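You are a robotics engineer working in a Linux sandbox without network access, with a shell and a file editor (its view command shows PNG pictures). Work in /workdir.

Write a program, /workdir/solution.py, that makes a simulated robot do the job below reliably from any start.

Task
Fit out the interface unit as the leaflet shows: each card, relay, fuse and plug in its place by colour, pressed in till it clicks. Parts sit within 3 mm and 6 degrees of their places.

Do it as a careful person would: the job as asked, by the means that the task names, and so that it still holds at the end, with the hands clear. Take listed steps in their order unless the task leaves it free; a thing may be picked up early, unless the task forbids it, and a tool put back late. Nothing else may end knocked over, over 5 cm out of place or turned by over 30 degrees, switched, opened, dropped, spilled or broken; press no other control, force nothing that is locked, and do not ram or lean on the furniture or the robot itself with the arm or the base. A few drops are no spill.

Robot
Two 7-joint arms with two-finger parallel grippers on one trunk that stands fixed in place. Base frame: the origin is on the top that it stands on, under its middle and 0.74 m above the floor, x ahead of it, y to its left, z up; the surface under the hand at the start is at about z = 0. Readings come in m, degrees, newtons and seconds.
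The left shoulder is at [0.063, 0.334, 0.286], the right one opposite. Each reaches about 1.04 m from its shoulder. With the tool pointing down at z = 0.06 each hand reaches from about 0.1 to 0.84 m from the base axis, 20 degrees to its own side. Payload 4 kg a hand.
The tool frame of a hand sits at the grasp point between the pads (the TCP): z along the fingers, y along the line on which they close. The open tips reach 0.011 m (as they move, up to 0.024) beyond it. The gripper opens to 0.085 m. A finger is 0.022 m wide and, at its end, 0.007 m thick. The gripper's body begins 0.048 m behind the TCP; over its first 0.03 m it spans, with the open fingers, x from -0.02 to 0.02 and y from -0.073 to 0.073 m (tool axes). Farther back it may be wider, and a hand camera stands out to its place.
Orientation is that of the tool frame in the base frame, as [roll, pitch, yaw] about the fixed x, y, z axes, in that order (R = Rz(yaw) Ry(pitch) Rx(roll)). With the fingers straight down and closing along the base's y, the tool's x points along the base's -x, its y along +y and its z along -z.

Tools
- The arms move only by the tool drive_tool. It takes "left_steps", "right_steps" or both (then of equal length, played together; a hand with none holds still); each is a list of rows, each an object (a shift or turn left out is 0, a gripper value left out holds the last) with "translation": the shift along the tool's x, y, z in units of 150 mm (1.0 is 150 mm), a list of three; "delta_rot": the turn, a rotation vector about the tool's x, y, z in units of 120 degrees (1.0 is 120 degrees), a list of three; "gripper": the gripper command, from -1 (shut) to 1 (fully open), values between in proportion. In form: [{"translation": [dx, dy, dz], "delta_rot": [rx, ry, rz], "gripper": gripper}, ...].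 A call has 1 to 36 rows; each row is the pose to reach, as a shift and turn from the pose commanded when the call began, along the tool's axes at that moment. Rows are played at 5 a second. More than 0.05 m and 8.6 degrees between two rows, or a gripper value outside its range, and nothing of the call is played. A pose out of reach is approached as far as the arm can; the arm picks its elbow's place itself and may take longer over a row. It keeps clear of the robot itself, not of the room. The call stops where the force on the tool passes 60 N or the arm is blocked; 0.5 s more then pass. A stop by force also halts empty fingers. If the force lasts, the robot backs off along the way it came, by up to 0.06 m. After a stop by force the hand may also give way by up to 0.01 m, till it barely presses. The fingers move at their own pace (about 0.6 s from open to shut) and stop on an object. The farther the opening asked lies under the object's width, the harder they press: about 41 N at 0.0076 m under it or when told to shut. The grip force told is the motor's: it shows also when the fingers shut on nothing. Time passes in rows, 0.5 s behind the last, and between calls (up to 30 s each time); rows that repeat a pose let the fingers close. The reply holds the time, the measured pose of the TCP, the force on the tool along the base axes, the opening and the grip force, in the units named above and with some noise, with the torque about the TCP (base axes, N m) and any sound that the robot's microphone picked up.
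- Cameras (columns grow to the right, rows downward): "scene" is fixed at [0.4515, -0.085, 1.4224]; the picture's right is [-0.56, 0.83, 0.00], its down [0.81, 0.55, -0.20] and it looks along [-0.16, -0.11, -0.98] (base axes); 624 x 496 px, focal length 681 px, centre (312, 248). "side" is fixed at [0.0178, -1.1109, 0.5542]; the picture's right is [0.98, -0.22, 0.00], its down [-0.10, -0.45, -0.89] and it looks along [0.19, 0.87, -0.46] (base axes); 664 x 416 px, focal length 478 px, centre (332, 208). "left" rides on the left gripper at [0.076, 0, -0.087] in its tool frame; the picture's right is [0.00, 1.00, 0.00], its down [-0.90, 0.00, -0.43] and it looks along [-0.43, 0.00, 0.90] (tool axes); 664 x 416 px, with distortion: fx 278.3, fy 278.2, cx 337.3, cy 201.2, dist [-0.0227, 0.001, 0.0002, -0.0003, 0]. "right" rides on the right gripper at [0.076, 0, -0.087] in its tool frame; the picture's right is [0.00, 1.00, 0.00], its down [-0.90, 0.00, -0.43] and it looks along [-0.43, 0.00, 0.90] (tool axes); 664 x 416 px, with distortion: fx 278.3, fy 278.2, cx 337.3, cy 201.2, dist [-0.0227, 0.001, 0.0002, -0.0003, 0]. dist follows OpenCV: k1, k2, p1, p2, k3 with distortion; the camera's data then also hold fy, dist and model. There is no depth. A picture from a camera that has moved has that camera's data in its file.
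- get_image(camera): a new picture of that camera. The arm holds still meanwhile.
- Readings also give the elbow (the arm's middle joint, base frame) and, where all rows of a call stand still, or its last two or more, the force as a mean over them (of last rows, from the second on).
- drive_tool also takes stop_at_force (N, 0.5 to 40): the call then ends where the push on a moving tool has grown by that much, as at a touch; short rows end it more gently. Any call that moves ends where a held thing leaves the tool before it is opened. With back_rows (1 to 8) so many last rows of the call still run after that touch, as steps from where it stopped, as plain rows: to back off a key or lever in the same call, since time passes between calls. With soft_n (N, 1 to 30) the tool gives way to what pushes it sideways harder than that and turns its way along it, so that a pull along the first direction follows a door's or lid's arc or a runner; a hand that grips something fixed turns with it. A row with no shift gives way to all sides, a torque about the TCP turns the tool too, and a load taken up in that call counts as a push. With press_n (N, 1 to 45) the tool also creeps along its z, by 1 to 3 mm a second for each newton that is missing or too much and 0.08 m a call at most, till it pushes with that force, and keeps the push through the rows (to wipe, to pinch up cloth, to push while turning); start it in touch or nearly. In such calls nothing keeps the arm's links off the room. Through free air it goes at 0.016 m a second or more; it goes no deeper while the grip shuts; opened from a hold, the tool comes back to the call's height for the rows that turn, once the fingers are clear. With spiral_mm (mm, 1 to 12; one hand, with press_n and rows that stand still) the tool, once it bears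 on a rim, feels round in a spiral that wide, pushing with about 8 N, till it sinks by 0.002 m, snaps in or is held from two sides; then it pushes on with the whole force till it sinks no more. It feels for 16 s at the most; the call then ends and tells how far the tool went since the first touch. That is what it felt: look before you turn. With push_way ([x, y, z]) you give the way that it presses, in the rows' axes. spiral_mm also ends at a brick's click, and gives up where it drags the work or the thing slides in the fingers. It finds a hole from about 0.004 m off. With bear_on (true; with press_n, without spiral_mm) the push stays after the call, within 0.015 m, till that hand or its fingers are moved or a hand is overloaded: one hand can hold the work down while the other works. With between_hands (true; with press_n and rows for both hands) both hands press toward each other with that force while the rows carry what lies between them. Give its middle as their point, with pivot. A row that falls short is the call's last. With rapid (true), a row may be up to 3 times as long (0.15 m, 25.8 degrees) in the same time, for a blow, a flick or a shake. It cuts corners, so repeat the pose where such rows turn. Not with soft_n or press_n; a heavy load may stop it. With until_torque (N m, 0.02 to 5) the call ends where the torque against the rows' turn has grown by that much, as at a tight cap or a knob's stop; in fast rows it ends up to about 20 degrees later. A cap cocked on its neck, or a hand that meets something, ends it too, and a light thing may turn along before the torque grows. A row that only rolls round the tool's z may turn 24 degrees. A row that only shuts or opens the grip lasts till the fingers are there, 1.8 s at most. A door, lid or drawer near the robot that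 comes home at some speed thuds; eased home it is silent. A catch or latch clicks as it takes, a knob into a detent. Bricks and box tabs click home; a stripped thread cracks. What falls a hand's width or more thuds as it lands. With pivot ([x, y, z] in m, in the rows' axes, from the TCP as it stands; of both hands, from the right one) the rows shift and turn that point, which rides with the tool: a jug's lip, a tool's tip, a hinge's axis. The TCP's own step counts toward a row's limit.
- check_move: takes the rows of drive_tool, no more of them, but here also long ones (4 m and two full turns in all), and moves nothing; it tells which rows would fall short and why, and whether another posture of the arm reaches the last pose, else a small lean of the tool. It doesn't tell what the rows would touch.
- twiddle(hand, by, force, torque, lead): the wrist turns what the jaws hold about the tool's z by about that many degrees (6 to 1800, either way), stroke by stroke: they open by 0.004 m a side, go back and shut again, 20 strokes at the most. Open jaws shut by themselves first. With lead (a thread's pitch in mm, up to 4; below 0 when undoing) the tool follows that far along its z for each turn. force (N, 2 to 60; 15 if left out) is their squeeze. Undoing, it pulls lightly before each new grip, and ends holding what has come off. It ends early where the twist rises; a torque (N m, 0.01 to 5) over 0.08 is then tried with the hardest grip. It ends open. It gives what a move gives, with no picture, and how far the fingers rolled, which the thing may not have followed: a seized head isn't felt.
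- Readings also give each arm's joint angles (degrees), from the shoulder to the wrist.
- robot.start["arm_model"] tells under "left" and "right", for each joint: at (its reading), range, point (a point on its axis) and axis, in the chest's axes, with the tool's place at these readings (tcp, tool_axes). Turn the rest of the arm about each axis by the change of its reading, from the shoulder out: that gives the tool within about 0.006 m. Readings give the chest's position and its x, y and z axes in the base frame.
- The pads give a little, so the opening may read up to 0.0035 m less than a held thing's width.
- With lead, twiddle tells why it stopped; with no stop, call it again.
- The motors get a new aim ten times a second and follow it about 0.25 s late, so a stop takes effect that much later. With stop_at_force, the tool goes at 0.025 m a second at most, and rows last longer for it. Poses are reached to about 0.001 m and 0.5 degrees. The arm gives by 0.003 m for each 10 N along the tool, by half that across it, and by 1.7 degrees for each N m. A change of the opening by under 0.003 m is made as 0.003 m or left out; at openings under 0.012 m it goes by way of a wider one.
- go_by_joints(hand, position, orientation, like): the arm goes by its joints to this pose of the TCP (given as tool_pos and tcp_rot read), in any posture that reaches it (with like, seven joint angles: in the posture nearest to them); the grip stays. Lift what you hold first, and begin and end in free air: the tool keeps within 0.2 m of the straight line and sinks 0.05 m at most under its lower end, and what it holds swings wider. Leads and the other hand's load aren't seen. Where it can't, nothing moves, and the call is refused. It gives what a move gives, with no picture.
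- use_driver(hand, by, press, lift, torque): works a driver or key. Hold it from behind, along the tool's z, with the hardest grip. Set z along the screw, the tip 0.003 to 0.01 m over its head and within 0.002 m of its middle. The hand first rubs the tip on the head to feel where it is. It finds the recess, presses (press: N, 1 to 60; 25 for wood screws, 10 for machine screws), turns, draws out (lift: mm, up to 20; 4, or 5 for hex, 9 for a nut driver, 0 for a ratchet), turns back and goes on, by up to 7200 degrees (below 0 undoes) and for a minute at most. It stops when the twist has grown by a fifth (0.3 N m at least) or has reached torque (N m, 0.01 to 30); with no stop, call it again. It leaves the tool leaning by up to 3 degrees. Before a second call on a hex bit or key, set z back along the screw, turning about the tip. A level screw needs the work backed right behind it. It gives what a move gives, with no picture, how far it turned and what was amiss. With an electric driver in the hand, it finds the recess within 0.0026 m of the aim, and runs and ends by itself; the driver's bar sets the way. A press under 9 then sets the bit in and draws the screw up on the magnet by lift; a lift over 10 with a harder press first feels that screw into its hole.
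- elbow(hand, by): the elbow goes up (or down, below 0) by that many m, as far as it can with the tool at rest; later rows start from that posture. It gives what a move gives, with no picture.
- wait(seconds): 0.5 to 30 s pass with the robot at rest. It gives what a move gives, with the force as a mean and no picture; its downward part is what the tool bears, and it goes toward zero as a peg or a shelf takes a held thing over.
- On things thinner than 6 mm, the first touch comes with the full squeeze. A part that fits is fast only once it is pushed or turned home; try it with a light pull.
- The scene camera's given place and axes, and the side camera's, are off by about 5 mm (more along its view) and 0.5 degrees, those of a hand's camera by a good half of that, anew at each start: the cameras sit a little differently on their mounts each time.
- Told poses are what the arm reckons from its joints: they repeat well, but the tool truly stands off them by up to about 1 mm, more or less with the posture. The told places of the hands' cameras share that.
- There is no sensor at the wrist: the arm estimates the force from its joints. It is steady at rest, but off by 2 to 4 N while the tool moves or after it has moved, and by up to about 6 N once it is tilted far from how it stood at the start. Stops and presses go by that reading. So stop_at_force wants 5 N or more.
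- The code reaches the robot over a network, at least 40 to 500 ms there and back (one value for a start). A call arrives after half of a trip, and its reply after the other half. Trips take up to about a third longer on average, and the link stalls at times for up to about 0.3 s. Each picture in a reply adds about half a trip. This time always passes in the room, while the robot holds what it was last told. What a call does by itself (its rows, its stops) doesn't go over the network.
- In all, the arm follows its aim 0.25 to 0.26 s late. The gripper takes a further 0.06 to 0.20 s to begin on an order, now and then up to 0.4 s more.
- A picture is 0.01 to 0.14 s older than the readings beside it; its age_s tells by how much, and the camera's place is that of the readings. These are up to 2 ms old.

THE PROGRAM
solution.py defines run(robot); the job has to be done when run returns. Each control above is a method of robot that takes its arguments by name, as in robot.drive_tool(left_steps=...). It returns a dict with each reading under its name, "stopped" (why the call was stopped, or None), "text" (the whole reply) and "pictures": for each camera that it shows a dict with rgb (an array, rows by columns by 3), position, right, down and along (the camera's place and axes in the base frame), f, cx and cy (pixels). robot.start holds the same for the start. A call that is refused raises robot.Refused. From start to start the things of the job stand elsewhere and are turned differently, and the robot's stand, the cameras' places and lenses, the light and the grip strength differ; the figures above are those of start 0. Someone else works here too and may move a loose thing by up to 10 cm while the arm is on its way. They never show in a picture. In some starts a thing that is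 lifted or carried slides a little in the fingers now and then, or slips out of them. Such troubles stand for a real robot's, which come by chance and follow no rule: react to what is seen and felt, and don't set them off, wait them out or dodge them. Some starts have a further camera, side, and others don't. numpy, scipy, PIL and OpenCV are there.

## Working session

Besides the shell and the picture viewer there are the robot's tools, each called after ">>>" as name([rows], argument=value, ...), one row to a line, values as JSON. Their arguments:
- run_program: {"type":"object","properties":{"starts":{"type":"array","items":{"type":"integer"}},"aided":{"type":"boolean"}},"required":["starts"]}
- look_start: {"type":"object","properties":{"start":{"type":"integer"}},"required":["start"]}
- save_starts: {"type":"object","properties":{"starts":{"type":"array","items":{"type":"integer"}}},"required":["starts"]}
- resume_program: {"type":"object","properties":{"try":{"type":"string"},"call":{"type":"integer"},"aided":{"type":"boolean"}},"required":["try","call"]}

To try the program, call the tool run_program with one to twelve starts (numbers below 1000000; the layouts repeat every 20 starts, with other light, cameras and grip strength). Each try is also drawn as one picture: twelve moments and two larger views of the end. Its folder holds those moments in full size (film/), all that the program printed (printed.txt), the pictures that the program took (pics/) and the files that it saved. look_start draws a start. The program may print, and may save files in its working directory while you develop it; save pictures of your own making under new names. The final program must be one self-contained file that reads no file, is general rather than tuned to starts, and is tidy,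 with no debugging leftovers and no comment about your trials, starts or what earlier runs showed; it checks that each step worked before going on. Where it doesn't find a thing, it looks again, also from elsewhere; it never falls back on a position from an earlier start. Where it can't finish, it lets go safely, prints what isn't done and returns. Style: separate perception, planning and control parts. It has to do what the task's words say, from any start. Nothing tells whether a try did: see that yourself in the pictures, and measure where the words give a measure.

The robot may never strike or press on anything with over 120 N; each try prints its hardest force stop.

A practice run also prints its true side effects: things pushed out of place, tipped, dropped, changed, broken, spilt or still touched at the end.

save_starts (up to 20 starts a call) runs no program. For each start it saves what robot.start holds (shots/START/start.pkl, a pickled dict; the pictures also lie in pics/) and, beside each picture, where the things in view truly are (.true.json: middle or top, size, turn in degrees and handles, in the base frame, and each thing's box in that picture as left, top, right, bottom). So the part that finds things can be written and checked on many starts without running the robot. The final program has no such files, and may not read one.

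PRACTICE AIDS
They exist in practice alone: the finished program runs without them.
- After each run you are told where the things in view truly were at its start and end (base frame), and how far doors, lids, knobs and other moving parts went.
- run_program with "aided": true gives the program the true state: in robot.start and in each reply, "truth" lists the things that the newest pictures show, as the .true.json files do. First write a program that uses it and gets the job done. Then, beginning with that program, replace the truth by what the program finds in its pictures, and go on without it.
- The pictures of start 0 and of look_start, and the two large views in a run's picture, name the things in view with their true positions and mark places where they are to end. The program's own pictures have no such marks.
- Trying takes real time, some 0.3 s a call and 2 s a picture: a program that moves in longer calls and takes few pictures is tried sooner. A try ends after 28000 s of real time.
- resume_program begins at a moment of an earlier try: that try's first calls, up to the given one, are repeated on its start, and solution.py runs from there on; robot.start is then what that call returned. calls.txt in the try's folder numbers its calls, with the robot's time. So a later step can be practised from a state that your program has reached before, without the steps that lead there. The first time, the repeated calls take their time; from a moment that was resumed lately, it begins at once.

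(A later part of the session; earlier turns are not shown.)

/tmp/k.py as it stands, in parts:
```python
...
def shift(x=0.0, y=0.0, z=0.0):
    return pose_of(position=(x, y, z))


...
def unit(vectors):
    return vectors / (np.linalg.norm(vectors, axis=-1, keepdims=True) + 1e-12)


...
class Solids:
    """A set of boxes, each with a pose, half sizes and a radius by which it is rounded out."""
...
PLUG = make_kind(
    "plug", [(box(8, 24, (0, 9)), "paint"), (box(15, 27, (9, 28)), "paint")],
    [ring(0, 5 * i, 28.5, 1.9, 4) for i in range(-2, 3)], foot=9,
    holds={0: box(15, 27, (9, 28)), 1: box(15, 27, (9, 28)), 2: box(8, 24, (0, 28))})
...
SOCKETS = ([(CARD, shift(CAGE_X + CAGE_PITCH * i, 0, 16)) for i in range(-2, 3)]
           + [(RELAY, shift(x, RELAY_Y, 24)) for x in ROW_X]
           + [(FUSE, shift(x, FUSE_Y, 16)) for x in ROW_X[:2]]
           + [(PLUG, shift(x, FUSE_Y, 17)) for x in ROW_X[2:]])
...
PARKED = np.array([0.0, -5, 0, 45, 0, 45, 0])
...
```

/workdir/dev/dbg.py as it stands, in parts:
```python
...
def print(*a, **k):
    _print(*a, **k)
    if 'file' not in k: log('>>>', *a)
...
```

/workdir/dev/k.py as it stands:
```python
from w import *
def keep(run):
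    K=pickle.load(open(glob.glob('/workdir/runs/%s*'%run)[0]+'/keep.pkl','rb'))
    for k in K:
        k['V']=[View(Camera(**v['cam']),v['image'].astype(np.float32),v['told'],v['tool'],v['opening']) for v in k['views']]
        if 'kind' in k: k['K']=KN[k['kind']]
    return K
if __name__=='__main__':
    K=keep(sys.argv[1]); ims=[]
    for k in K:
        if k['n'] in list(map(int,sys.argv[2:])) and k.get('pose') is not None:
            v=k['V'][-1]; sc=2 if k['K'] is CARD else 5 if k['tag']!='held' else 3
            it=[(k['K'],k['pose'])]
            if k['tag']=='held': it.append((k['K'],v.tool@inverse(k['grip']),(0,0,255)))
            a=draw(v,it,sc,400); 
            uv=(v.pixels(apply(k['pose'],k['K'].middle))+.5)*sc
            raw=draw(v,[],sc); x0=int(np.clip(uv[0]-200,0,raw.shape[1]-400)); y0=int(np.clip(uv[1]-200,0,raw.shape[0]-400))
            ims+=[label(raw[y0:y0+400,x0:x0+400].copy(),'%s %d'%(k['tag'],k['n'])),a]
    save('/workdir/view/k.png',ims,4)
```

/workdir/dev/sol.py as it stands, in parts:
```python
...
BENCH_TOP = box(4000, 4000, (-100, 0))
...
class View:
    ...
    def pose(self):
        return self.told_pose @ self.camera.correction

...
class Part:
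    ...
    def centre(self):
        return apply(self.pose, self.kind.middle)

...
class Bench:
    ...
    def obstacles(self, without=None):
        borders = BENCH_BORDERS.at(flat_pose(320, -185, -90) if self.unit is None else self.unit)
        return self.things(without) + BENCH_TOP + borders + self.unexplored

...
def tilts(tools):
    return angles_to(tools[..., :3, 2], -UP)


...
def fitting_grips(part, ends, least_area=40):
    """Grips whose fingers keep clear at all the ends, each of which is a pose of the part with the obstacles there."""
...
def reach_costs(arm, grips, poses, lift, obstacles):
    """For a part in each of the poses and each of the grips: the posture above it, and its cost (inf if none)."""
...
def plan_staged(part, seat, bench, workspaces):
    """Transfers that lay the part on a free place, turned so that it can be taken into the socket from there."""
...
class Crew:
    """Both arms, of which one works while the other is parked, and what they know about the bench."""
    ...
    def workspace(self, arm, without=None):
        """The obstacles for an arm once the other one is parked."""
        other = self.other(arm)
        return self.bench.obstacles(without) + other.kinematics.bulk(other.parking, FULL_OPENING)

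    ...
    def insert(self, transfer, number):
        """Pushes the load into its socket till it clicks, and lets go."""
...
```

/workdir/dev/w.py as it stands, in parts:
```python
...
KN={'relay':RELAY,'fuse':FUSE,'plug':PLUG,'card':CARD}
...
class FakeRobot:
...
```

```bash
cd /workdir; for s in 104; do echo "=== $s"; grep -vE "refit_unit|SLIDE| sight|locate " runs/030_start$s/log.txt | cut -c1-230 | awk '/socket 4/{f=1} f' | grep -vE "^ *[0-9.]+ #[0-9]+ (holder|rack)" | head -150; done
```

```text
=== 104
 375.0 #141 == socket 4 blue card  left  cost 1.7 grip 1.1 w 30 tilt 1/0 cam-0.0 [319.8 259.3] cpu 38
 388.8 #146   NO ROUTE left [-27.   -1.5  33.2 114.    2.2  66.9 -61.6] [-60.5  -0.3   0.1 113.    1.4  67.  -60.9]
 388.8 #146 >>> Setback: there is no clear route to the blue card.
 451.1 #168 spots ('orange',) 5 [ 234 -281   12] [404 -85  12] [ 258 -254   12] [ 246 -314   12]
 461.1 #172 identify orange relay 2 [ 234.5 -281.4] ['0.73/0.93', '0.41/0.85'] [ 0.7 -1.   0.5]
 471.8 #176 identify orange relay 2 [404.5 -85.5] ['0.65/0.97', '0.22/0.88'] [-0.2 -0.   0.5]
 471.8 #176 spots ('purple',) 9 [422  13  12]
 482.8 #180 identify purple relay 2 [422.   13.6] ['0.64/0.97', '0.20/0.87'] [ 0.4 -0.6  0.5]
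 482.8 #180 spots ('pink',) 11 [ 221 -158   12]
 495.0 #185 identify pink fuse 2 [ 221.9 -158.4] ['0.70/0.92', '0.35/0.80'] [-0.3  0.1  0.2]
 495.0 #185 spots ('green',) 13 [118  87  12]
 517.2 #193 identify green plug 2 [118.6  87.1] ['0.60/0.96', '0.38/0.93', '0.31/0.90'] [ 0.6 -0.6  0.5]
 517.2 #193 SURVEYED missing []
 517.2 #193 == socket 4 blue card  left  cost 1.7 grip 1.1 w 30 tilt 0/0 cam+0.0 [319.8 259.3] cpu 66
 537.6 #199 refit blue card sup 0.64 agr 0.87 seen 0.83 moved [ 1.1 -1.3 -0.  -0.7  0.5  2. ] truth [0.1 1.2 0.9]
 552.8 #206 held blue card sup 0.41 agr 0.65 seen 0.77 moved [ 0.3 -0.9  0.4  0.2 -0.3 -0.1] truth [-0.7  0.8 -0.2]
 563.7 #210   press 18.0  [ 0.  -0.2 -5.9] F [-1.8, 0.0, 17.7] w 30.0 None 
 566.6 #211   press 36.0  [ 0.9 -0.4 -4. ] F [-5.6, 1.2, 34.5] w 30.0 snap 
 571.6 #213   move short [ 1.1 -1.1 13.3] ang 0.1 F [-0.4 -0.5 -0.8]
 572.9 #214 == socket 5 orange relay loose left  cost 2.4 grip 1.7 w 28 tilt 45/45 cam-0.7 [354.1 198.2] cpu 68
 580.5 #217 refit orange relay sup 0.83 agr 0.97 seen 1.00 moved [ 0.1  1.1 -0.2  0.   0.1  0. ] truth [ 1.7 -0.5  0.6]
 597.5 #225 held orange relay sup 0.60 agr 0.98 seen 0.77 moved [ 0.5  0.2  0.3  0.   0.1 -0. ] truth [ 0.   1.2 -0.3]
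 605.6 #229   press 18.0  [ 0.1 -1.6 -8.9] F [-1.6, -0.3, 16.3] w 27.9 snap 
 609.7 #231   move short [ 0.9 -1.7  6.1] ang 0.6 F [-0.3  1.5 -1.1]
 610.8 #232 == socket 6 purple relay  left  cost 0.3 grip 0.1 w 28 tilt 1/0 cam+0.0 [354.3 158.2] cpu 72
 616.6 #234 refit purple relay sup 0.80 agr 0.65 seen 0.90 moved [ 0.7 -0.3 -0.  -0.2  0.7 -0.1] truth [ 0.1 -0.1  0.1]
 626.1 #239 INJECT purple relay [332.2 -67.1 101.2]
 628.8 #241 >>> Setback: the purple relay has slipped out of the fingers.
 698.6 #262 spots ('orange',) 5 [401 -94  12] [413 -61  12]
 705.8 #264 identify orange relay 2 [401.6 -94.5] [] []
 713.2 #266 identify orange relay 3 [401.6 -94.5] ['0.57/0.60'] [-0.1 -0.1  0.5]
 713.2 #266 spots ('purple',) 7 [416  16  12] [428 -16  12]
 727.7 #271 identify purple relay 2 [416.   16.6] ['0.68/0.89', '0.46/0.76', '0.40/0.80'] [ 0.5 -0.6  0.5]
 727.7 #271 spots ('pink',) 9 [ 221 -158   12]
 741.9 #277 identify pink fuse 2 [ 221.9 -158.4] ['0.70/0.92', '0.40/0.75'] [-0.2  0.1  0.2]
 741.9 #277 spots ('green',) 11 [118  87  12] [151  75  12]
 753.6 #282 identify green plug 2 [118.6  87.1] ['0.68/0.90', '0.39/0.86', '0.31/0.89'] [ 0.5 -0.1  0.5]
 753.6 #282 SURVEYED missing []
 753.6 #282 == socket 6 purple relay  left  cost 0.4 grip 0.1 w 28 tilt 0/0 cam-0.0 [354.3 158.2] cpu 105
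 767.3 #285 refit purple relay sup 0.79 agr 0.66 seen 0.90 moved [ 0.1 -0.  -0.  -0.6 -0.9 -0.8] truth [-0.1  0.5  0. ]
 778.0 #291 held purple relay sup 0.59 agr 0.87 seen 0.74 moved [-0.1  0.1  1.5  0.  -0.2 -0. ] truth [-0.5  1.1  2.4]
 786.4 #295   press 18.0  [  0.3  -1.3 -10.5] F [-4.0, -1.0, 15.9] w 27.9 snap 
 790.2 #297   move short [ 0.  -0.6  6.1] ang 0.5 F [ 0.1 -0.9 -0.4]
 791.3 #298 == socket 7 purple relay loose left  cost 2.7 grip 1.7 w 28 tilt 45/45 cam-0.7 [354.5 118.2] cpu 107
 804.7 #301 refit purple relay sup 0.70 agr 0.98 seen 1.00 moved [ 0.  -0.1  0.3 -0.4 -0.  -0. ] truth [ 0.4 -0.9  0.5]
 819.7 #308 held purple relay sup 0.63 agr 0.97 seen 0.77 moved [ 1.   0.3  1.   0.   0.  -0. ] truth [-0.2  0.8  0.1]
 827.9 #312   press 18.0  [ 0.  -1.1 -8.8] F [-2.5, -0.6, 12.3] w 27.9 snap 
 831.7 #314   move short [-0.1 -1.8  4.5] ang 0.8 F [-0.6  0.8 -0.5]
 832.9 #315 == socket 8 orange relay loose left  cost 2.8 grip 1.7 w 28 tilt 40/50 cam-0.8 [354.7  78.2] cpu 108
 841.2 #318 refit orange relay sup 0.83 agr 0.97 seen 1.00 moved [ 0.   0.8  0.1 -0.3 -0.   0. ] truth [ 0.7 -0.5  0.5]
 855.9 #324 INJECT orange relay [280.5  40.8  88.8]
 858.8 #326 >>> Setback: the orange relay has slipped out of the fingers.
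 923.6 #346 spots ('orange',) 5 [268  30  12]
 937.4 #350 identify orange relay 2 [268.9  30.8] ['0.77/0.94', '0.50/0.75', '0.21/0.82'] [-0.3  1.   0.5]
 937.4 #350 spots ('pink',) 7 [ 221 -158   12] [227 432  12]
 951.6 #356 identify pink fuse 2 [ 221.9 -158.4] ['0.69/0.93', '0.40/0.76'] [-0.2  0.3  0.2]
 951.6 #356 spots ('green',) 9 [118  87  12]
 960.8 #358 identify green plug 2 [118.6  87.1] ['0.53/0.91', '0.34/0.85', '0.33/0.86'] [0.3 0.9 0.5]
 960.8 #358 SURVEYED missing []
 960.8 #358 == socket 8 orange relay loose left  cost 3.4 grip 1.8 w 28 tilt 35/55 cam+0.8 [354.7  78.2] cpu 133
 970.1 #361 refit orange relay sup 0.67 agr 0.88 seen 0.74 moved [ 0.  -0.  -0.3  0.4  0.  -0. ] truth [-0.1  0.6  0.5]
 989.3 #367 held orange relay sup 0.56 agr 0.79 seen 0.87 moved [-0.2  0.2  0.   0.   0.2 -0. ] truth [-0.  -0.   0.1]
 997.5 #371   press 18.0  [ 0.  -1.6 -9.8] F [-2.5, 1.3, 19.8] w 27.9 snap 
1001.6 #373   move short [-0.3 -2.2  8.4] ang 0.5 F [-0.4  1.2 -0.6]
1002.7 #374 == socket 9 pink fuse loose left STAGED cost 7.6 grip 3.4 w 30 tilt 2/2 cam+0.0 [ 450.3 -265.2] cpu 137
1024.3 #378 refit pink fuse sup 0.68 agr 0.61 seen 1.00 moved [-0.   0.4 -0.3 -0.3  0.   0. ] truth [-0.2 -0.3  0.2]
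1049.5 #388 == socket 9 pink fuse loose left  cost 5.0 grip 4.5 w 30 tilt 47/40 cam-0.6 [280.1 197.9] cpu 138
1058.9 #392 refit pink fuse sup 0.73 agr 0.92 seen 1.00 moved [ 0.   1.1  0.2  0.2  0.  -0. ] truth [0.6 0.7 0.2]
1076.0 #400 held pink fuse sup 0.72 agr 0.74 seen 0.75 moved [ 1.   0.3  1.3 -0.   0.  -0. ] truth [-0.3 -0.2  0.7]
1084.9 #404   press 18.0  [ -0.7  -0.7 -12.1] F [-0.8, -1.9, 16.8] w 30.0 snap 
1088.8 #406   move short [-0.6 -0.8  5.7] ang 0.9 F [-0.7  0.6 -0.3]
1089.9 #407 == socket 10 teal fuse  left  cost 0.7 grip 0.3 w 11 tilt 5/5 cam-0.1 [280.3 157.9] cpu 142
1098.9 #410 refit teal fuse sup 0.70 agr 0.87 seen 0.96 moved [-0.4 -0.3 -0.   0.1  0.3  0.3] truth [ 0.2 -0.1  0. ]
1109.4 #416 held teal fuse sup 0.60 agr 0.97 seen 0.67 moved [-0.1  0.6 -0.  -0.1  0.1  0. ] truth [-0.5  0.2  0.3]
1117.6 #420   press 18.0  [  0.   -0.4 -11.9] F [-2.0, 0.1, 19.4] w 10.7 snap 
1121.5 #422   move short [ 0.2 -0.1  6.7] ang 0.1 F [-0.8 -0.3 -0.2]
1122.6 #423 == socket 11 green plug  left  cost 0.8 grip 0.5 w 15 tilt 0/0 cam-0.0 [280.5 117.9] cpu 144
1129.0 #426 refit green plug sup 0.91 agr 0.75 seen 0.94 moved [-0.2 -0.5  0.   0.1  0.  -0.1] truth [0.3 0.1 1. ]
1139.7 #431 INJECT green plug [284.5 102.3 101.5]
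1142.6 #433 >>> Setback: the green plug has slipped out of the fingers.
1204.8 #452 spots ('green',) 5 [118  87  12] [313  19  12]
1218.6 #457 identify green plug 2 [118.6  87.1] ['0.60/0.88', '0.37/0.84', '0.34/0.83'] [0.  0.1 0.5]
1233.8 #463 identify green plug 2 [314.  19.] ['0.63/0.79', '0.44/0.71', '0.34/0.74'] [0.4 0.1 0.5]
1233.8 #463 SURVEYED missing []
1233.8 #463 == socket 11 green plug loose left STAGED cost 6.7 grip 1.2 w 27 tilt 0/0 cam-0.0 [ 202.4 -266.5] cpu 171
1254.8 #466 refit green plug sup 0.64 agr 0.98 seen 1.00 moved [ 0.  -0.2 -0.1  0.1 -0.  -0. ] truth [ 0.2 -0.1  0.5]
1280.8 #476 == socket 11 green plug loose left  cost 4.4 grip 3.6 w 27 tilt 55/35 cam-0.6 [280.5 117.9] cpu 172
1290.8 #480 refit green plug sup 0.59 agr 1.00 seen 1.00 moved [ 0.   1.6 -0.  -0.5 -0.   0. ] truth [1.3 0.6 0.5]
1308.6 #488 held green plug sup 0.34 agr 0.87 seen 0.76 moved [-0.1  0.2 -0.  -0.  -0.   0. ] truth [ 0.1  0.5 -0.1]
1316.7 #492   press 18.0  [ 0.  -0.7 -9.5] F [-3.2, 1.0, 18.5] w 26.9 snap 
1320.7 #494   move short [ 0.1 -1.5  6.8] ang 0.8 F [ 0.7  0.5 -1.2]
1321.8 #495 == socket 12 green plug loose left STAGED cost 9.6 grip 1.4 w 28 tilt 0/0 cam+0.0 [149.1 -25.7] cpu 177
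1330.3 #498 refit green plug sup 0.80 agr 0.73 seen 1.00 moved [ 0.4 -0.   0.4  0.  -0.6  0. ] truth [-0.  -0.2  0.5]
1340.9 #504 >>> Setback: the fingers did not close properly on the green plug.
1397.6 #520 spots ('green',) 5 [391  22  12]
1409.0 #525 identify green plug 2 [392.   22.4] ['0.57/0.73', '0.27/0.65', '0.23/0.69'] [ 0.3 -0.5  0.5]
1409.0 #525 SURVEYED missing []
1409.0 #525 == socket 12 green plug loose left STAGED cost 7.8 grip 4.4 w 28 tilt 45/45 cam+0.7 [578.8 435.4] cpu 199
1421.9 #529 refit green plug sup 0.75 agr 0.89 seen 1.00 moved [ 0.3  0.   0.3 -0.1 -3.1 -0. ] truth [ 0.  -0.1  0.4]
1453.0 #542 == socket 12 green plug loose left  cost 4.6 grip 3.6 w 27 tilt 55/35 cam-0.6 [280.7  77.9] cpu 200
1466.2 #547 refit green plug sup 0.57 agr 1.00 seen 1.00 moved [ 0.  -0.5  1.5 -0.1 -0.   0. ] truth [ 0.7 -1.9  0.5]
1483.4 #555 INJECT green plug [395.8 136.8 221. ]
1484.7 #556    drive_tool heard thud 
1486.0 #557 >>> Setback: the green plug has slipped out of the fingers.
1539.9 #572 spots ('green',) 5 [457 178  12]
1553.7 #576 identify green plug 2 [457.2 178.8] ['0.67/0.87', '0.31/0.81', '0.29/0.80'] [-0.7 -0.2  0.5]
1553.7 #576 SURVEYED missing []
1553.7 #576 == socket 12 green plug loose left STAGED cost 9.1 grip 0.1 w 15 tilt 0/0 cam+0.0 [519.1 403.1] cpu 226
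1569.3 #579 refit green plug sup 0.68 agr 0.81 seen 1.00 moved [-0.6 -0.  -0.  -0.  -0.7  0. ] truth [-0.2 -0.9  0.5]
1588.6 #589 == socket 12 green plug loose left STAGED cost 9.0 grip 0.1 w 15 tilt 0/0 cam-0.0 [519.1 403.1] cpu 230
1602.6 #591 refit green plug sup 0.77 agr 0.87 seen 1.00 moved [ 0.2  0.  -0.7 -0.   0.3 -0. ] truth [-0.4 -0.7  0.5]
1619.5 #600 == socket 12 green plug loose left STAGED cost 9.0 grip 0.1 w 15 tilt 0/0 cam-0.0 [519.1 403.1] cpu 235
1624.5 #602 refit green plug sup 0.80 agr 0.87 seen 1.00 moved [ 0.8 -0.   0.  -0.   0.3  0. ] truth [-0.  -0.1  0.5]
1641.1 #611 == socket 12 green plug loose left STAGED cost 9.0 grip 0.1 w 15 tilt 0/0 cam-0.0 [519.1 403.1] cpu 239
1646.1 #613 refit green plug sup 0.79 agr 0.86 seen 1.00 moved [-0.   0.   0.1 -0.   0.7 -0. ] truth [-0.3 -1.   0.5]
1668.7 #625 >>> not done: [12]
1668.7 #625 END cpu 239 rss 292
```

```bash
cd /workdir && for s in 107; do echo "=== $s"; grep -vE "refit_unit|SLIDE| sight|locate |move short" runs/030_start$s/log.txt | cut -c1-230 | awk '/socket 6/{f=1} f' | grep -vE "^ *[0-9.]+ #[0-9]+ (holder|rack)" | head -150; done
```

```text
=== 107
 377.3 #165 == socket 6 purple relay  right  cost 0.9 grip 0.1 w 28 tilt 1/0 cam+0.0 [ 354.1 -242. ] cpu 38
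 383.6 #168 refit purple relay sup 0.82 agr 0.70 seen 0.89 moved [-0.3 -0.6 -0.1 -0.9  1.2 -0.6] truth [-0.1  0.1  0.1]
 391.0 #173 INJECT purple relay [ 308.2 -455.9  100. ]
 393.3 #175 >>> Setback: the purple relay has slipped out of the fingers.
 444.7 #191 spots ('orange',) 5 [ 434 -563   12] [ 468 -575   12]
 454.2 #196 identify orange relay 2 [ 435.  -563.6] ['0.60/0.94', '0.39/0.87'] [-1.  -0.7  0.5]
 454.2 #196 spots ('purple',) 7 [ 413 -401   12]
 465.2 #201 identify purple relay 2 [ 413.1 -401.7] ['0.70/0.99', '0.18/0.89'] [-0.6 -0.1  0.5]
 465.2 #201 spots ('pink',) 9 [ 198 -615   12] [ 225 -591   12]
 478.8 #206 identify pink fuse 2 [ 198.3 -615.9] ['0.57/0.90'] [-0.8 -0.2  0.2]
 478.8 #206 SURVEYED missing []
 478.8 #206 == socket 6 purple relay  right  cost 0.9 grip 0.1 w 28 tilt 1/0 cam-0.0 [ 354.1 -242. ] cpu 64
 487.3 #209 refit purple relay sup 0.81 agr 0.61 seen 1.00 moved [ 1.4 -0.1  0.  -0.8 -0.7 -0.2] truth [-0.3 -0.4  0. ]
 496.3 #215 held purple relay sup 0.59 agr 0.85 seen 0.76 moved [ 0.4  0.6  1.6 -0.   0.3  0. ] truth [-0.4 -0.2  1.5]
 502.5 #219   press 18.0  [ -0.2  -0.4 -11.2] F [-4.0, -0.9, 18.9] w 28.1 snap 
 506.6 #222 == socket 7 purple relay loose right  cost 3.0 grip 1.8 w 28 tilt 35/55 cam-0.8 [ 354.4 -282. ] cpu 65
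 512.0 #225 refit purple relay sup 0.78 agr 0.98 seen 1.00 moved [ 0.1 -0.2  0.1 -0.2  0.  -0. ] truth [-0.5  0.1  0.6]
 520.1 #231 >>> Setback: the fingers did not close properly on the purple relay.
 572.8 #253 spots ('orange',) 5 [ 434 -563   12] [ 471 -566   12] [ 447 -596   12]
 588.4 #260 identify orange relay 2 [ 435.  -563.6] ['0.64/0.94', '0.38/0.87'] [-0.9 -1.1  0.5]
 588.4 #260 spots ('purple',) 7 [ 413 -497   12] [ 425 -530   12]
 592.4 #262 identify purple relay 2 [ 413.6 -497.7] ['0.66/0.97', '0.29/0.84'] [-1.   0.4  0.5]
 592.4 #262 spots ('pink',) 8 [ 201 -618   12]
 605.2 #267 identify pink fuse 2 [ 201.3 -618.9] ['0.57/0.91'] [-0.8  0.   0.2]
 605.2 #267 SURVEYED missing []
 605.2 #267 == socket 7 purple relay loose right  cost 2.9 grip 1.7 w 28 tilt 45/45 cam+0.7 [ 354.4 -282. ] cpu 88
 614.0 #270 refit purple relay sup 0.54 agr 0.76 seen 1.00 moved [ 0.2 -1.1 -0.  -0.   0.   0. ] truth [0.1 0.4 0.7]
 620.4 #275   REFUSED right it found no way there; nothing moved
 639.6 #278 held purple relay sup 0.66 agr 0.78 seen 0.88 moved [ 0.9  0.6  1.1 -0.   0.2  0. ] truth [-1.2 -1.2 -0.2]
 646.0 #282   press 18.0  [ 1.2  0.  -9.3] F [3.0, -3.3, 14.0] w 28.1 snap 
 650.0 #285 == socket 8 orange relay loose right STAGED cost 3.7 grip 0.3 w 28 tilt 0/0 cam-0.0 [ 581.6 -661.9] cpu 91
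 664.6 #288 refit orange relay sup 0.64 agr 0.98 seen 1.00 moved [ 0.1  0.6 -0.8  0.6  0.   0. ] truth [-0.  -0.8  0.6]
 675.8 #293 INJECT orange relay [ 531.5 -631.7   81.7]
 678.0 #295 >>> Setback: the orange relay has slipped out of the fingers.
 729.6 #311 spots ('orange',) 5 [ 525 -620   12]
 739.4 #316 identify orange relay 2 [ 525.3 -620.1] ['0.61/0.92', '0.27/0.84'] [-0.5 -0.1  0.5]
 739.4 #316 spots ('pink',) 7 [ 198 -615   12]
 750.2 #320 identify pink fuse 2 [ 198.3 -615.9] ['0.61/0.89'] [-0.4 -0.5  0.2]
 750.2 #320 SURVEYED missing []
 750.2 #320 == socket 8 orange relay loose right  cost 3.2 grip 1.9 w 28 tilt 35/55 cam-0.8 [ 354.6 -322. ] cpu 114
 765.7 #326 refit orange relay sup 0.84 agr 0.97 seen 1.00 moved [ 0.   0.4 -0.2 -0.3 -0.   0. ] truth [-0.1  0.3  0.5]
 774.4 #332   REFUSED right it found no way there; nothing moved
 793.2 #337 held orange relay sup 0.56 agr 0.96 seen 0.72 moved [ 0.5  0.2  0.3 -0.  -0.1  0. ] truth [ 0.6 -0.2  0.6]
 799.5 #341   press 18.0  [-0.3 -0.6 -6.7] F [3.0, -4.9, 17.3] w 28.1 None 
 802.1 #342   press 36.0  [ 0.  -0.3 -4.2] F [1.9, -8.0, 36.4] w 28.1 snap 
 806.3 #345 == socket 9 pink fuse loose right STAGED cost 8.8 grip 2.3 w 30 tilt 3/3 cam-0.1 [ 346.5 -652. ] cpu 118
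 812.3 #348 refit pink fuse sup 0.66 agr 0.80 seen 1.00 moved [-0.   0.5 -0.6 -0.   0.  -0. ] truth [-0.2  0.3  0.2]
 831.8 #357 == socket 9 pink fuse loose right  cost 6.6 grip 4.7 w 30 tilt 37/50 cam+0.8 [ 279.9 -202.5] cpu 119
 840.8 #359 refit pink fuse sup 0.61 agr 0.78 seen 1.00 moved [ 0.  -0.3 -0.6  0.2 -0.   0. ] truth [0.1 0.3 0.2]
 855.0 #367 held pink fuse sup 0.55 agr 0.97 seen 0.81 moved [ 0.8  0.1  1.2  0.   0.1 -0. ] truth [-0.2 -0.8  0.2]
 861.4 #371   press 18.0  [  0.1  -0.4 -11.1] F [1.2, -5.4, 9.8] w 30.0 snap 
 864.7 #373 == socket 10 teal fuse  right  cost 1.1 grip 0.7 w 11 tilt 20/20 cam-0.3 [ 280.2 -242.5] cpu 122
 875.4 #377 refit teal fuse sup 0.70 agr 0.94 seen 0.91 moved [ 0.7  0.2 -0.  -0.  -1.2  0. ] truth [-0.7 -0.3  0. ]
 884.1 #383 held teal fuse sup 0.70 agr 0.89 seen 0.61 moved [ 0.1 -0.4  0.1  0.   0.  -0. ] truth [-1.1 -0.6  0.1]
 890.5 #387   press 18.0  [  1.3  -0.1 -11.4] F [0.8, -2.5, 18.0] w 10.6 snap 
 894.4 #390 == socket 11 green plug  right  cost 1.4 grip 0.9 w 15 tilt 15/15 cam-0.3 [ 280.4 -282.5] cpu 127
 902.3 #393 refit green plug sup 0.68 agr 0.82 seen 0.91 moved [-0.  -0.2 -0.  -0.2 -0.2 -0.1] truth [-0.2 -0.4  1. ]
 910.4 #398 INJECT green plug [ 281.5 -289.5  100.3]
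 912.3 #400 >>> Setback: the green plug has slipped out of the fingers.
 966.6 #416 spots ('green',) 5 [ 142 -247   12]
 980.0 #422 identify green plug 2 [ 142.2 -247.3] ['0.59/0.73', '0.30/0.67', '0.24/0.65'] [-0.3 -1.1  0.5]
 980.0 #422 SURVEYED missing []
 980.0 #422 == socket 11 green plug  right  cost 1.8 grip 1.5 w 15 tilt 30/30 cam-0.5 [ 280.4 -282.5] cpu 148
 990.4 #426 refit green plug sup 0.62 agr 0.65 seen 0.89 moved [ 0.5  1.  -0.1  0.2  0.2  0.1] truth [-0.9  0.1  1.1]
 999.2 #432 held green plug sup 0.64 agr 0.92 seen 0.85 moved [-0.   0.2  0.  -0.   0.   0. ] truth [-0.7  0.  -0. ]
1005.3 #436   press 18.0  [ 0.9 -0.3 -9.9] F [-0.1, -0.7, 17.4] w 14.8 snap 
1009.3 #439 >>> Setback: no green plug can be reached.
1069.2 #455 spots ('green',) 5 [ 142 -247   12]
1083.5 #461 identify green plug 2 [ 142.2 -247.3] ['0.57/0.73', '0.31/0.67', '0.19/0.66'] [-0.3 -0.8  0.5]
1083.5 #461 SURVEYED missing []
1083.5 #461 >>> Setback: no green plug can be reached.
1149.8 #482 spots ('green',) 5 [ 139 -247   12]
1161.5 #488 identify green plug 2 [ 139.2 -247.3] ['0.55/0.87', '0.21/0.69', '0.19/0.79'] [-0.  -0.2  0.5]
1161.5 #488 SURVEYED missing []
1161.5 #488 == socket 12 green plug loose right  cost 5.0 grip 2.5 w 15 tilt 55/35 cam-0.6 [ 280.6 -322.5] cpu 206
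1196.7 #497 refit green plug sup 0.56 agr 0.95 seen 1.00 moved [-0.2 -0.  -0.3 -0.  -1.  -0. ] truth [-0.5 -0.4  0.5]
1202.9 #501   NO ROUTE right [ 156.1   50.9   41.6  142.2   -1.1   43.2 -140.5] [  1.1  33.2   0.1 111.9  -0.5  69.8  -0.4]
1202.9 #501 >>> Setback: there is no clear route for the green plug.
1204.5 #502 INJECT green plug [ 145.1 -252.6   84. ]
1206.5 #504 >>> Giving up: the green plug has slipped out of the fingers.
1206.5 #504   NO ROUTE right [ 156.1   51.    41.5  142.2   -1.1   43.2 -140.4] [   0.    -5.     0.    45.    -1.1   45.  -140.4]
1206.5 #504 >>> not done: [12]
1206.5 #504 END cpu 210 rss 264
```

```bash
cd /workdir && grep -hE "stray|STRAY" runs/030_start*/log.txt | cut -c1-220; echo; grep -B12 -A3 "no orange relay can be" runs/030_start108/log.txt | cut -c1-200; grep -E "END|NO ROUTE|REFUSED" runs/030_start*/log.txt | cut -c1-200
```

```text
 969.7 #395 stray green plug 3 [ 280.3 -105.8   21.9] ['0.67/0.85', '0.43/0.82', '0.36/0.85'] (array([ 0.2, -0.8, -0.4]), 27)
 969.7 #395 == socket 11 green plug STRAY left  cost 2.0 grip 1.8 w 27 tilt 26/0 cam-0.0 [280.3 -81.8] cpu 145
 731.4 #286 stray orange relay 3 [327.9 -82.1  44.8] ['0.71/0.96', '0.55/0.86', '0.43/0.91'] (array([-0.7, -0.3, -0. ]), 90)
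 731.4 #286 == socket 8 orange relay STRAY left STAGED cost 5.7 grip 3.1 w 44 tilt 39/50 cam+0.8 [531.7 386.6] cpu 115
1059.5 #420 stray green plug 3 [ 282.9 -106.    21.9] ['0.67/0.85', '0.48/0.82', '0.49/0.80'] (array([-0.6, -0.1, -0.2]), 31)
1059.5 #420 == socket 11 green plug STRAY left  cost 2.1 grip 1.8 w 27 tilt 31/0 cam-0.0 [279.9 -82. ] cpu 158
1233.6 #482 stray green plug 3 [ 321.7 -220.1   27.8] ['0.61/0.86', '0.42/0.84', '0.39/0.82'] (array([-0.5,  0. ,  1. ]), 93)
1233.6 #482 == socket 12 green plug STRAY right STAGED cost 6.9 grip 1.5 w 27 tilt 2/0 cam+0.0 [ 526.3 -464.6] cpu 191
 985.0 #433 stray green plug 3 [292.3  96.5  21.9] ['0.45/0.91', '0.27/0.87', '0.25/0.89'] (array([-0.8,  0.6,  0.7]), 88)
 994.3 #435 stray green plug 4 [292.3  96.5  21.9] ['0.43/0.92', '0.27/0.90', '0.24/0.88'] (array([-0.8,  0.1,  1. ]), 87)
 994.3 #435 == socket 11 green plug STRAY left STAGED cost 10.0 grip 2.2 w 15 tilt 2/5 cam-0.1 [408.1  -5.6] cpu 168
 437.1 #191 stray purple relay 3 [ 171.2 -144.1   27.8] ['0.48/0.60', '0.38/0.48', '0.30/0.52'] (array([-0.8, -2. , -0.1]), 7)
 458.3 #197 stray purple relay 4 [ 171.2 -144.1   27.8] ['0.48/0.64', '0.32/0.55', '0.30/0.58'] (array([-0.8, -2.1, -0. ]), 8)
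 458.3 #197 == socket 6 purple relay STRAY left  cost 0.5 grip 0.3 w 28 tilt 22/15 cam-0.3 [353.9  57.2] cpu 78
 178.9 #71 stray white card 3 [271.1 382.3  51.8] [] []
 627.1 #278 stray purple relay 3 [338.6 -97.5  12. ] [] []
 646.7 #285 stray purple relay 3 [ 140.7 -134.1   27.8] ['0.64/0.87', '0.34/0.89', '0.34/0.79'] (array([0.9, 0.5, 0.4]), 89)
 646.7 #285 == socket 6 purple relay STRAY left STAGED cost 3.7 grip 0.4 w 28 tilt 4/5 cam+0.1 [ 402.2 -321.4] cpu 109
1130.3 #498 stray green plug 3 [152.4 -35.1  12. ] ['0.60/0.89', '0.35/0.86', '0.33/0.87'] (array([0.6, 0.1, 0.2]), 128)
1130.3 #498 == socket 12 green plug STRAY left STAGED cost 7.1 grip 2.5 w 27 tilt 2/40 cam-0.6 [ 303.6 -114.7] cpu 189
 781.1 #323 stray orange relay 3 [ 402.1 -381.1   12. ] ['0.58/0.95', '0.35/0.90', '0.28/0.81'] (array([ 0.7, -0.2,  0.9]), 91)
 829.6 #335 == socket 8 orange relay STRAY right STAGED cost 4.6 grip 1.9 w 44 tilt 12/25 cam-0.4 [598.6  38.7] cpu 144

 328.6 #144    SLIDE true [ 0.2  1.1 -0.3] fit [-0.  -0.4  0.1] g [-0. -0. 10.]
 328.6 #144  sight [-0.2  0.8 -0. ]
 337.8 #148   press 18.0  [ 0.   0.2 -3.8] F [-4.5, -0.1, 15.9] w 29.9 None 
 346.4 #149   press 36.0 3 [ 0.7  0.3 -7.2] F [0.2, 0.6, 1.9] w 29.9 snap : it sank and bears again, or is held from two sides; the commanded pose is now 
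 349.2 #151 == socket 4 blue card  right  cost 1.4 grip 1.1 w 30 tilt 0/0 cam-0.0 [ 319.4 -140.8] cpu 36
 354.9 #154 refit blue card sup 0.59 agr 0.92 seen 0.82 moved [-0.4 -1.2 -0.  -0.1  0.5  0.2] truth [2.9 0.2 0.8]
 367.6 #160 held blue card sup 0.50 agr 0.89 seen 0.85 moved [ 0.5  0.1  1.8 -0.2  0.2  0.3] truth [0.3 1.7 2.4]
 367.6 #160    SLIDE true [ 2.4  0.6 -0.7] fit [0.7 0.4 1.8] g [ 0.1 -0.  10. ]
 367.6 #160  sight [-0.1  0.5 -0. ]
 376.5 #164   press 18.0  [ 0.6  0.2 -7.2] F [-0.1, -1.2, 13.7] w 29.9 None 
 379.1 #165   press 36.0  [ 0.3  0.7 -5.8] F [-3.6, -2.6, 34.3] w 29.9 snap 
 382.3 #167   move short [ 1.1  0.6 13.6] ang 0.7 F [-0.7  0.5  0.6]
 383.2 #168 >>> Setback: no orange relay can be reached.
 419.4 #180 locate (array([ 440. , -444.5]), np.float64(-82.6))
 419.4 #180 locate (array([204.5, 153. ]), np.float64(-117.5))
 419.4 #180 locate (array([ 324.4, -485.1]), np.float64(-90.2))
runs/030_start101/log.txt:  34.3 #13   REFUSED left it found no way there; nothing moved
runs/030_start101/log.txt: 373.7 #151   REFUSED right it found no way there; nothing moved
runs/030_start101/log.txt: 381.7 #152   REFUSED right it found no way there; nothing moved
runs/030_start101/log.txt:1048.5 #430 END cpu 147 rss 250
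runs/030_start102/log.txt:1430.5 #555 END cpu 214 rss 279
runs/030_start103/log.txt: 585.0 #264   REFUSED left it found no way there; nothing moved
runs/030_start103/log.txt:1229.3 #532 END cpu 198 rss 280
runs/030_start104/log.txt: 388.8 #146   NO ROUTE left [-27.   -1.5  33.2 114.    2.2  66.9 -61.6] [-60.5  -0.3   0.1 113.    1.4  67.  -60.9]
runs/030_start104/log.txt:1668.7 #625 END cpu 239 rss 292
runs/030_start105/log.txt: 569.2 #242   REFUSED right it found no way there; nothing moved
runs/030_start105/log.txt: 940.0 #412 END cpu 141 rss 247
runs/030_start106/log.txt:1194.9 #530 END cpu 191 rss 266
runs/030_start107/log.txt: 620.4 #275   REFUSED right it found no way there; nothing moved
runs/030_start107/log.txt: 774.4 #332   REFUSED right it found no way there; nothing moved
runs/030_start107/log.txt:1202.9 #501   NO ROUTE right [ 156.1   50.9   41.6  142.2   -1.1   43.2 -140.5] [  1.1  33.2   0.1 111.9  -0.5  69.8  -0.4]
runs/030_start107/log.txt:1206.5 #504   NO ROUTE right [ 156.1   51.    41.5  142.2   -1.1   43.2 -140.4] [   0.    -5.     0.    45.    -1.1   45.  -140.4]
runs/030_start107/log.txt:1206.5 #504 END cpu 210 rss 264
runs/030_start108/log.txt:1365.0 #560 END cpu 223 rss 284
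```

```bash
cd /workdir && cat dev/t.py dev/w.py; ls runs/030_start108; sed -n 160,172p runs/030_start108/calls.txt | cut -c1-250; ls shots | head -30
```

```text
from w import *
for k in map(int,sys.argv[1:]):
    b,arms=world(k); o=''
    for i,((kind,seat),col) in enumerate(zip(SOCKETS,WANT)):
        part=[p for p in b.parts if p.kind is kind and p.colour==col][0]
        ws={a:b.obstacles(part)+o2.kinematics.bulk(PARKED,85) for a,o2 in (arms,arms[::-1])}
        t=time.process_time()
        P=sorted(plan_direct(part,b.unit@seat,b,ws),key=lambda p:p.cost)
        if not P or P[0].cost>7.5:
            P=sorted(P+plan_staged(part,b.unit@seat,b,ws),key=lambda p:p.cost)
        if P:
            p=P[0]; o+=' %s%s%s%.1f(%.1f %d/%d)'%(kind.name[0],p.arm.side[0].upper(),'*' if p.staged else '',p.cost,p.grip.cost,tilts(part.pose@p.grip.pose),tilts(p.target@p.grip.pose))
        else: o+=' %s NONE'%part
        if time.process_time()-t>3: o+='[%ds]'%(time.process_time()-t)
        b.parts.remove(part); part.pose=b.unit@seat; b.fitted[i]=part
    print(k,o)
from d import *
KN={'relay':RELAY,'fuse':FUSE,'plug':PLUG,'card':CARD}
WANT=['red','white','yellow','green','blue','orange','purple','purple','orange','pink','teal','green','green']
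class FakeRobot:
    def __init__(s,k):
        s.start=pickle.load(open('/workdir/shots/%d/start.pkl'%k,'rb'))
def true_part(t):
    kind=KN[t['name'].split()[-1]]; col=t['name'].split()[0]; c=np.array(t['centre'])*1000
    if t['tilt']>45:
        yaw=t['yaw']+(0 if kind is RELAY else 180)
        return Part(kind,col,flat_pose(c[0],c[1],yaw)@kind.lyings[0],True)
    return Part(kind,col,shift(z=6 if kind is CARD else 16-kind.foot)@tpose(t))
def world(k):
    V,T,U=loadc(k)
    g=lambda n:tpose([t for t in T if t['name']==n][0])
    b=Bench(U,g('leaflet')@shift(0,-96.5),g('relay holder'),g('red plug-in card'),[true_part(t) for t in T if t['name'].split()[-1] in KN],{},Solids())
    r=FakeRobot(k)
    return b,[Arm(r,s) for s in ('left','right')]
calls.txt
film
film.png
keep.pkl
log.txt
pics
printed.txt
solution.py
160 367.7 s get_image
161 368.9 s drive_tool
162 370.1 s drive_tool
163 373.9 s drive_tool
164 376.5 s drive_tool
165 379.1 s drive_tool
166 380.5 s drive_tool
167 382.3 s drive_tool
168 383.2 s drive_tool
169 389.0 s go_by_joints
170 391.4 s go_by_joints
171 396.1 s go_by_joints
172 400.4 s go_by_joints
0
1
10
11
12
13
14
15
16
17
18
19
2
3
4
5
6
7
8
9
```

```bash
cd /workdir && cat > dev/b.py <<'E'
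from k import *
def benches(run):
    out=[]
    for k in keep(run):
        if k['tag']=='bench':
            b=Bench(k['unit'],k['leaflet'],k['holder'],k['rack'],[Part(KN[a],c,p,l,s) for a,c,p,l,s in k['parts']],{n:Part(KN[a],c,p) for n,(a,c,p) in k['fitted'].items()},Solids())
            out.append((k['n'],b))
    return out
def crew_of(b,layout):
    c=Crew(FakeRobot(layout%20)); c.bench=b
    for a in c.arms: a.posture=PARKED.copy()
    return c
E
cat > /tmp/a.py <<'E'
import sys; sys.path.insert(0,'/workdir/dev')
from b import *
n,b=benches('030_start104')[-1]; c=crew_of(b,104); p=b.parts[0]; print(n,p,p.pose, b.leaflet)
for pos in (None,(519,403)):
    if pos: p.pose=shift(pos[0]-p.centre[0],pos[1]-p.centre[1])@p.pose
    ws={a:c.workspace(a,p) for a in c.arms}
    for rest in PLUG.lyings:
        g=fitting_grips(p,[(p.pose,b.obstacles(p)),(rest,BENCH_TOP)],least_area=12); print(len(g),[(x.axis,round(x.cost,1),int(tilts(p.pose@x.pose))) for x in g[::2]])
        for a in c.arms: print(a.side,reach_costs(a,g,p.pose[None],70,ws[a])[1])
    print(len(plan_staged(p,b.unit@SOCKETS[12][1],b,ws)))
E
python3 /tmp/a.py
```

```text
576 green plug [[  0.59   0.    -0.81 468.99]
 [ -0.81   0.    -0.59 190.46]
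 [  0.     1.     0.    13.5 ]
 [  0.     0.     0.     1.  ]] [[ -0.05   1.     0.   477.27]
 [ -1.    -0.05   0.    65.77]
 [  0.     0.     1.     0.  ]
 [  0.     0.     0.     1.  ]]
0 []Traceback (most recent call last):
  File "/tmp/a.py", line 9, in <module>
    for a in c.arms: print(a.side,reach_costs(a,g,p.pose[None],70,ws[a])[1])
                                  ~~~~~~~~~~~^^^^^^^^^^^^^^^^^^^^^^^^^^^
  File "/workdir/dev/sol.py", line 1234, in reach_costs
    tools = (poses[:, None] @ np.array([grip.pose for grip in grips])).reshape(-1, 4, 4)
             ~~~~~~~~~~~~~~~^~~~~~~~~~~~~~~~~~~~~~~~~~~~~~~~~~~~~~~~~
ValueError: matmul: Input operand 1 has a mismatch in its core dimension 0, with gufunc signature (n?,k),(k,m?)->(n?,m?) (size 0 is different from 4)
```

```bash
cd /workdir && cat > /tmp/a.py <<'E'
import sys; sys.path.insert(0,'/workdir/dev')
from b import *
n,b=benches('030_start104')[-1]; c=crew_of(b,104); p=b.parts[0]
K=keep('030_start104'); 
for k in K[-4:]:
    if k['tag']!='refit': continue
    p.pose=k['pose']; print(k['n'],p.pose)
ws={a:c.workspace(a,p) for a in c.arms}
for rest in PLUG.lyings+list(b.unit@SOCKETS[12][1]@PLUG.turns):
    g=fitting_grips(p,[(p.pose,b.obstacles(p)),(rest,BENCH_TOP if rest[0,3]<100 else b.obstacles(p))],least_area=12); print(len(g),[(x.axis,round(x.cost,1),int(tilts(p.pose@x.pose))) for x in g[::2]])
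    for a in c.arms if g else []: print(a.side,reach_costs(a,g,p.pose[None],70,ws[a])[1])
print(len(plan_staged(p,b.unit@SOCKETS[12][1],b,ws)))
E
python3 /tmp/a.py
```

```text
579 [[  0.58   0.    -0.81 468.65]
 [ -0.81   0.    -0.58 190.99]
 [  0.     1.     0.    13.49]
 [  0.     0.     0.     1.  ]]
591 [[  1.     0.     0.01 519.35]
 [  0.01   0.    -1.   403.74]
 [ -0.     1.     0.    13.51]
 [  0.     0.     0.     1.  ]]
602 [[  1.    -0.     0.01 519.96]
 [  0.01   0.    -1.   403.07]
 [  0.     1.     0.    13.48]
 [  0.     0.     0.     1.  ]]
613 [[  1.     0.     0.01 519.1 ]
 [  0.01   0.    -1.   402.96]
 [ -0.     1.     0.    13.51]
 [  0.     0.     0.     1.  ]]
10 [(2, np.float64(3.9), 34), (2, np.float64(4.0), 39), (2, np.float64(4.1), 44), (2, np.float64(4.0), 49), (2, np.float64(3.8), 54)]
left [[inf inf inf inf inf inf inf inf inf inf]]
right [[inf inf inf inf inf inf inf inf inf inf]]
10 [(2, np.float64(3.8), 55), (2, np.float64(4.0), 50), (2, np.float64(4.1), 45), (2, np.float64(4.0), 40), (2, np.float64(3.9), 35)]
left [[inf inf inf inf inf inf inf inf inf inf]]
right [[inf inf inf inf inf inf inf inf inf inf]]
0 []
6 [(0, np.float64(2.4), 34), (0, np.float64(2.4), 39), (0, np.float64(3.0), 44)]
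left [[inf inf inf inf inf inf]]
right [[inf inf inf inf inf inf]]
0
```

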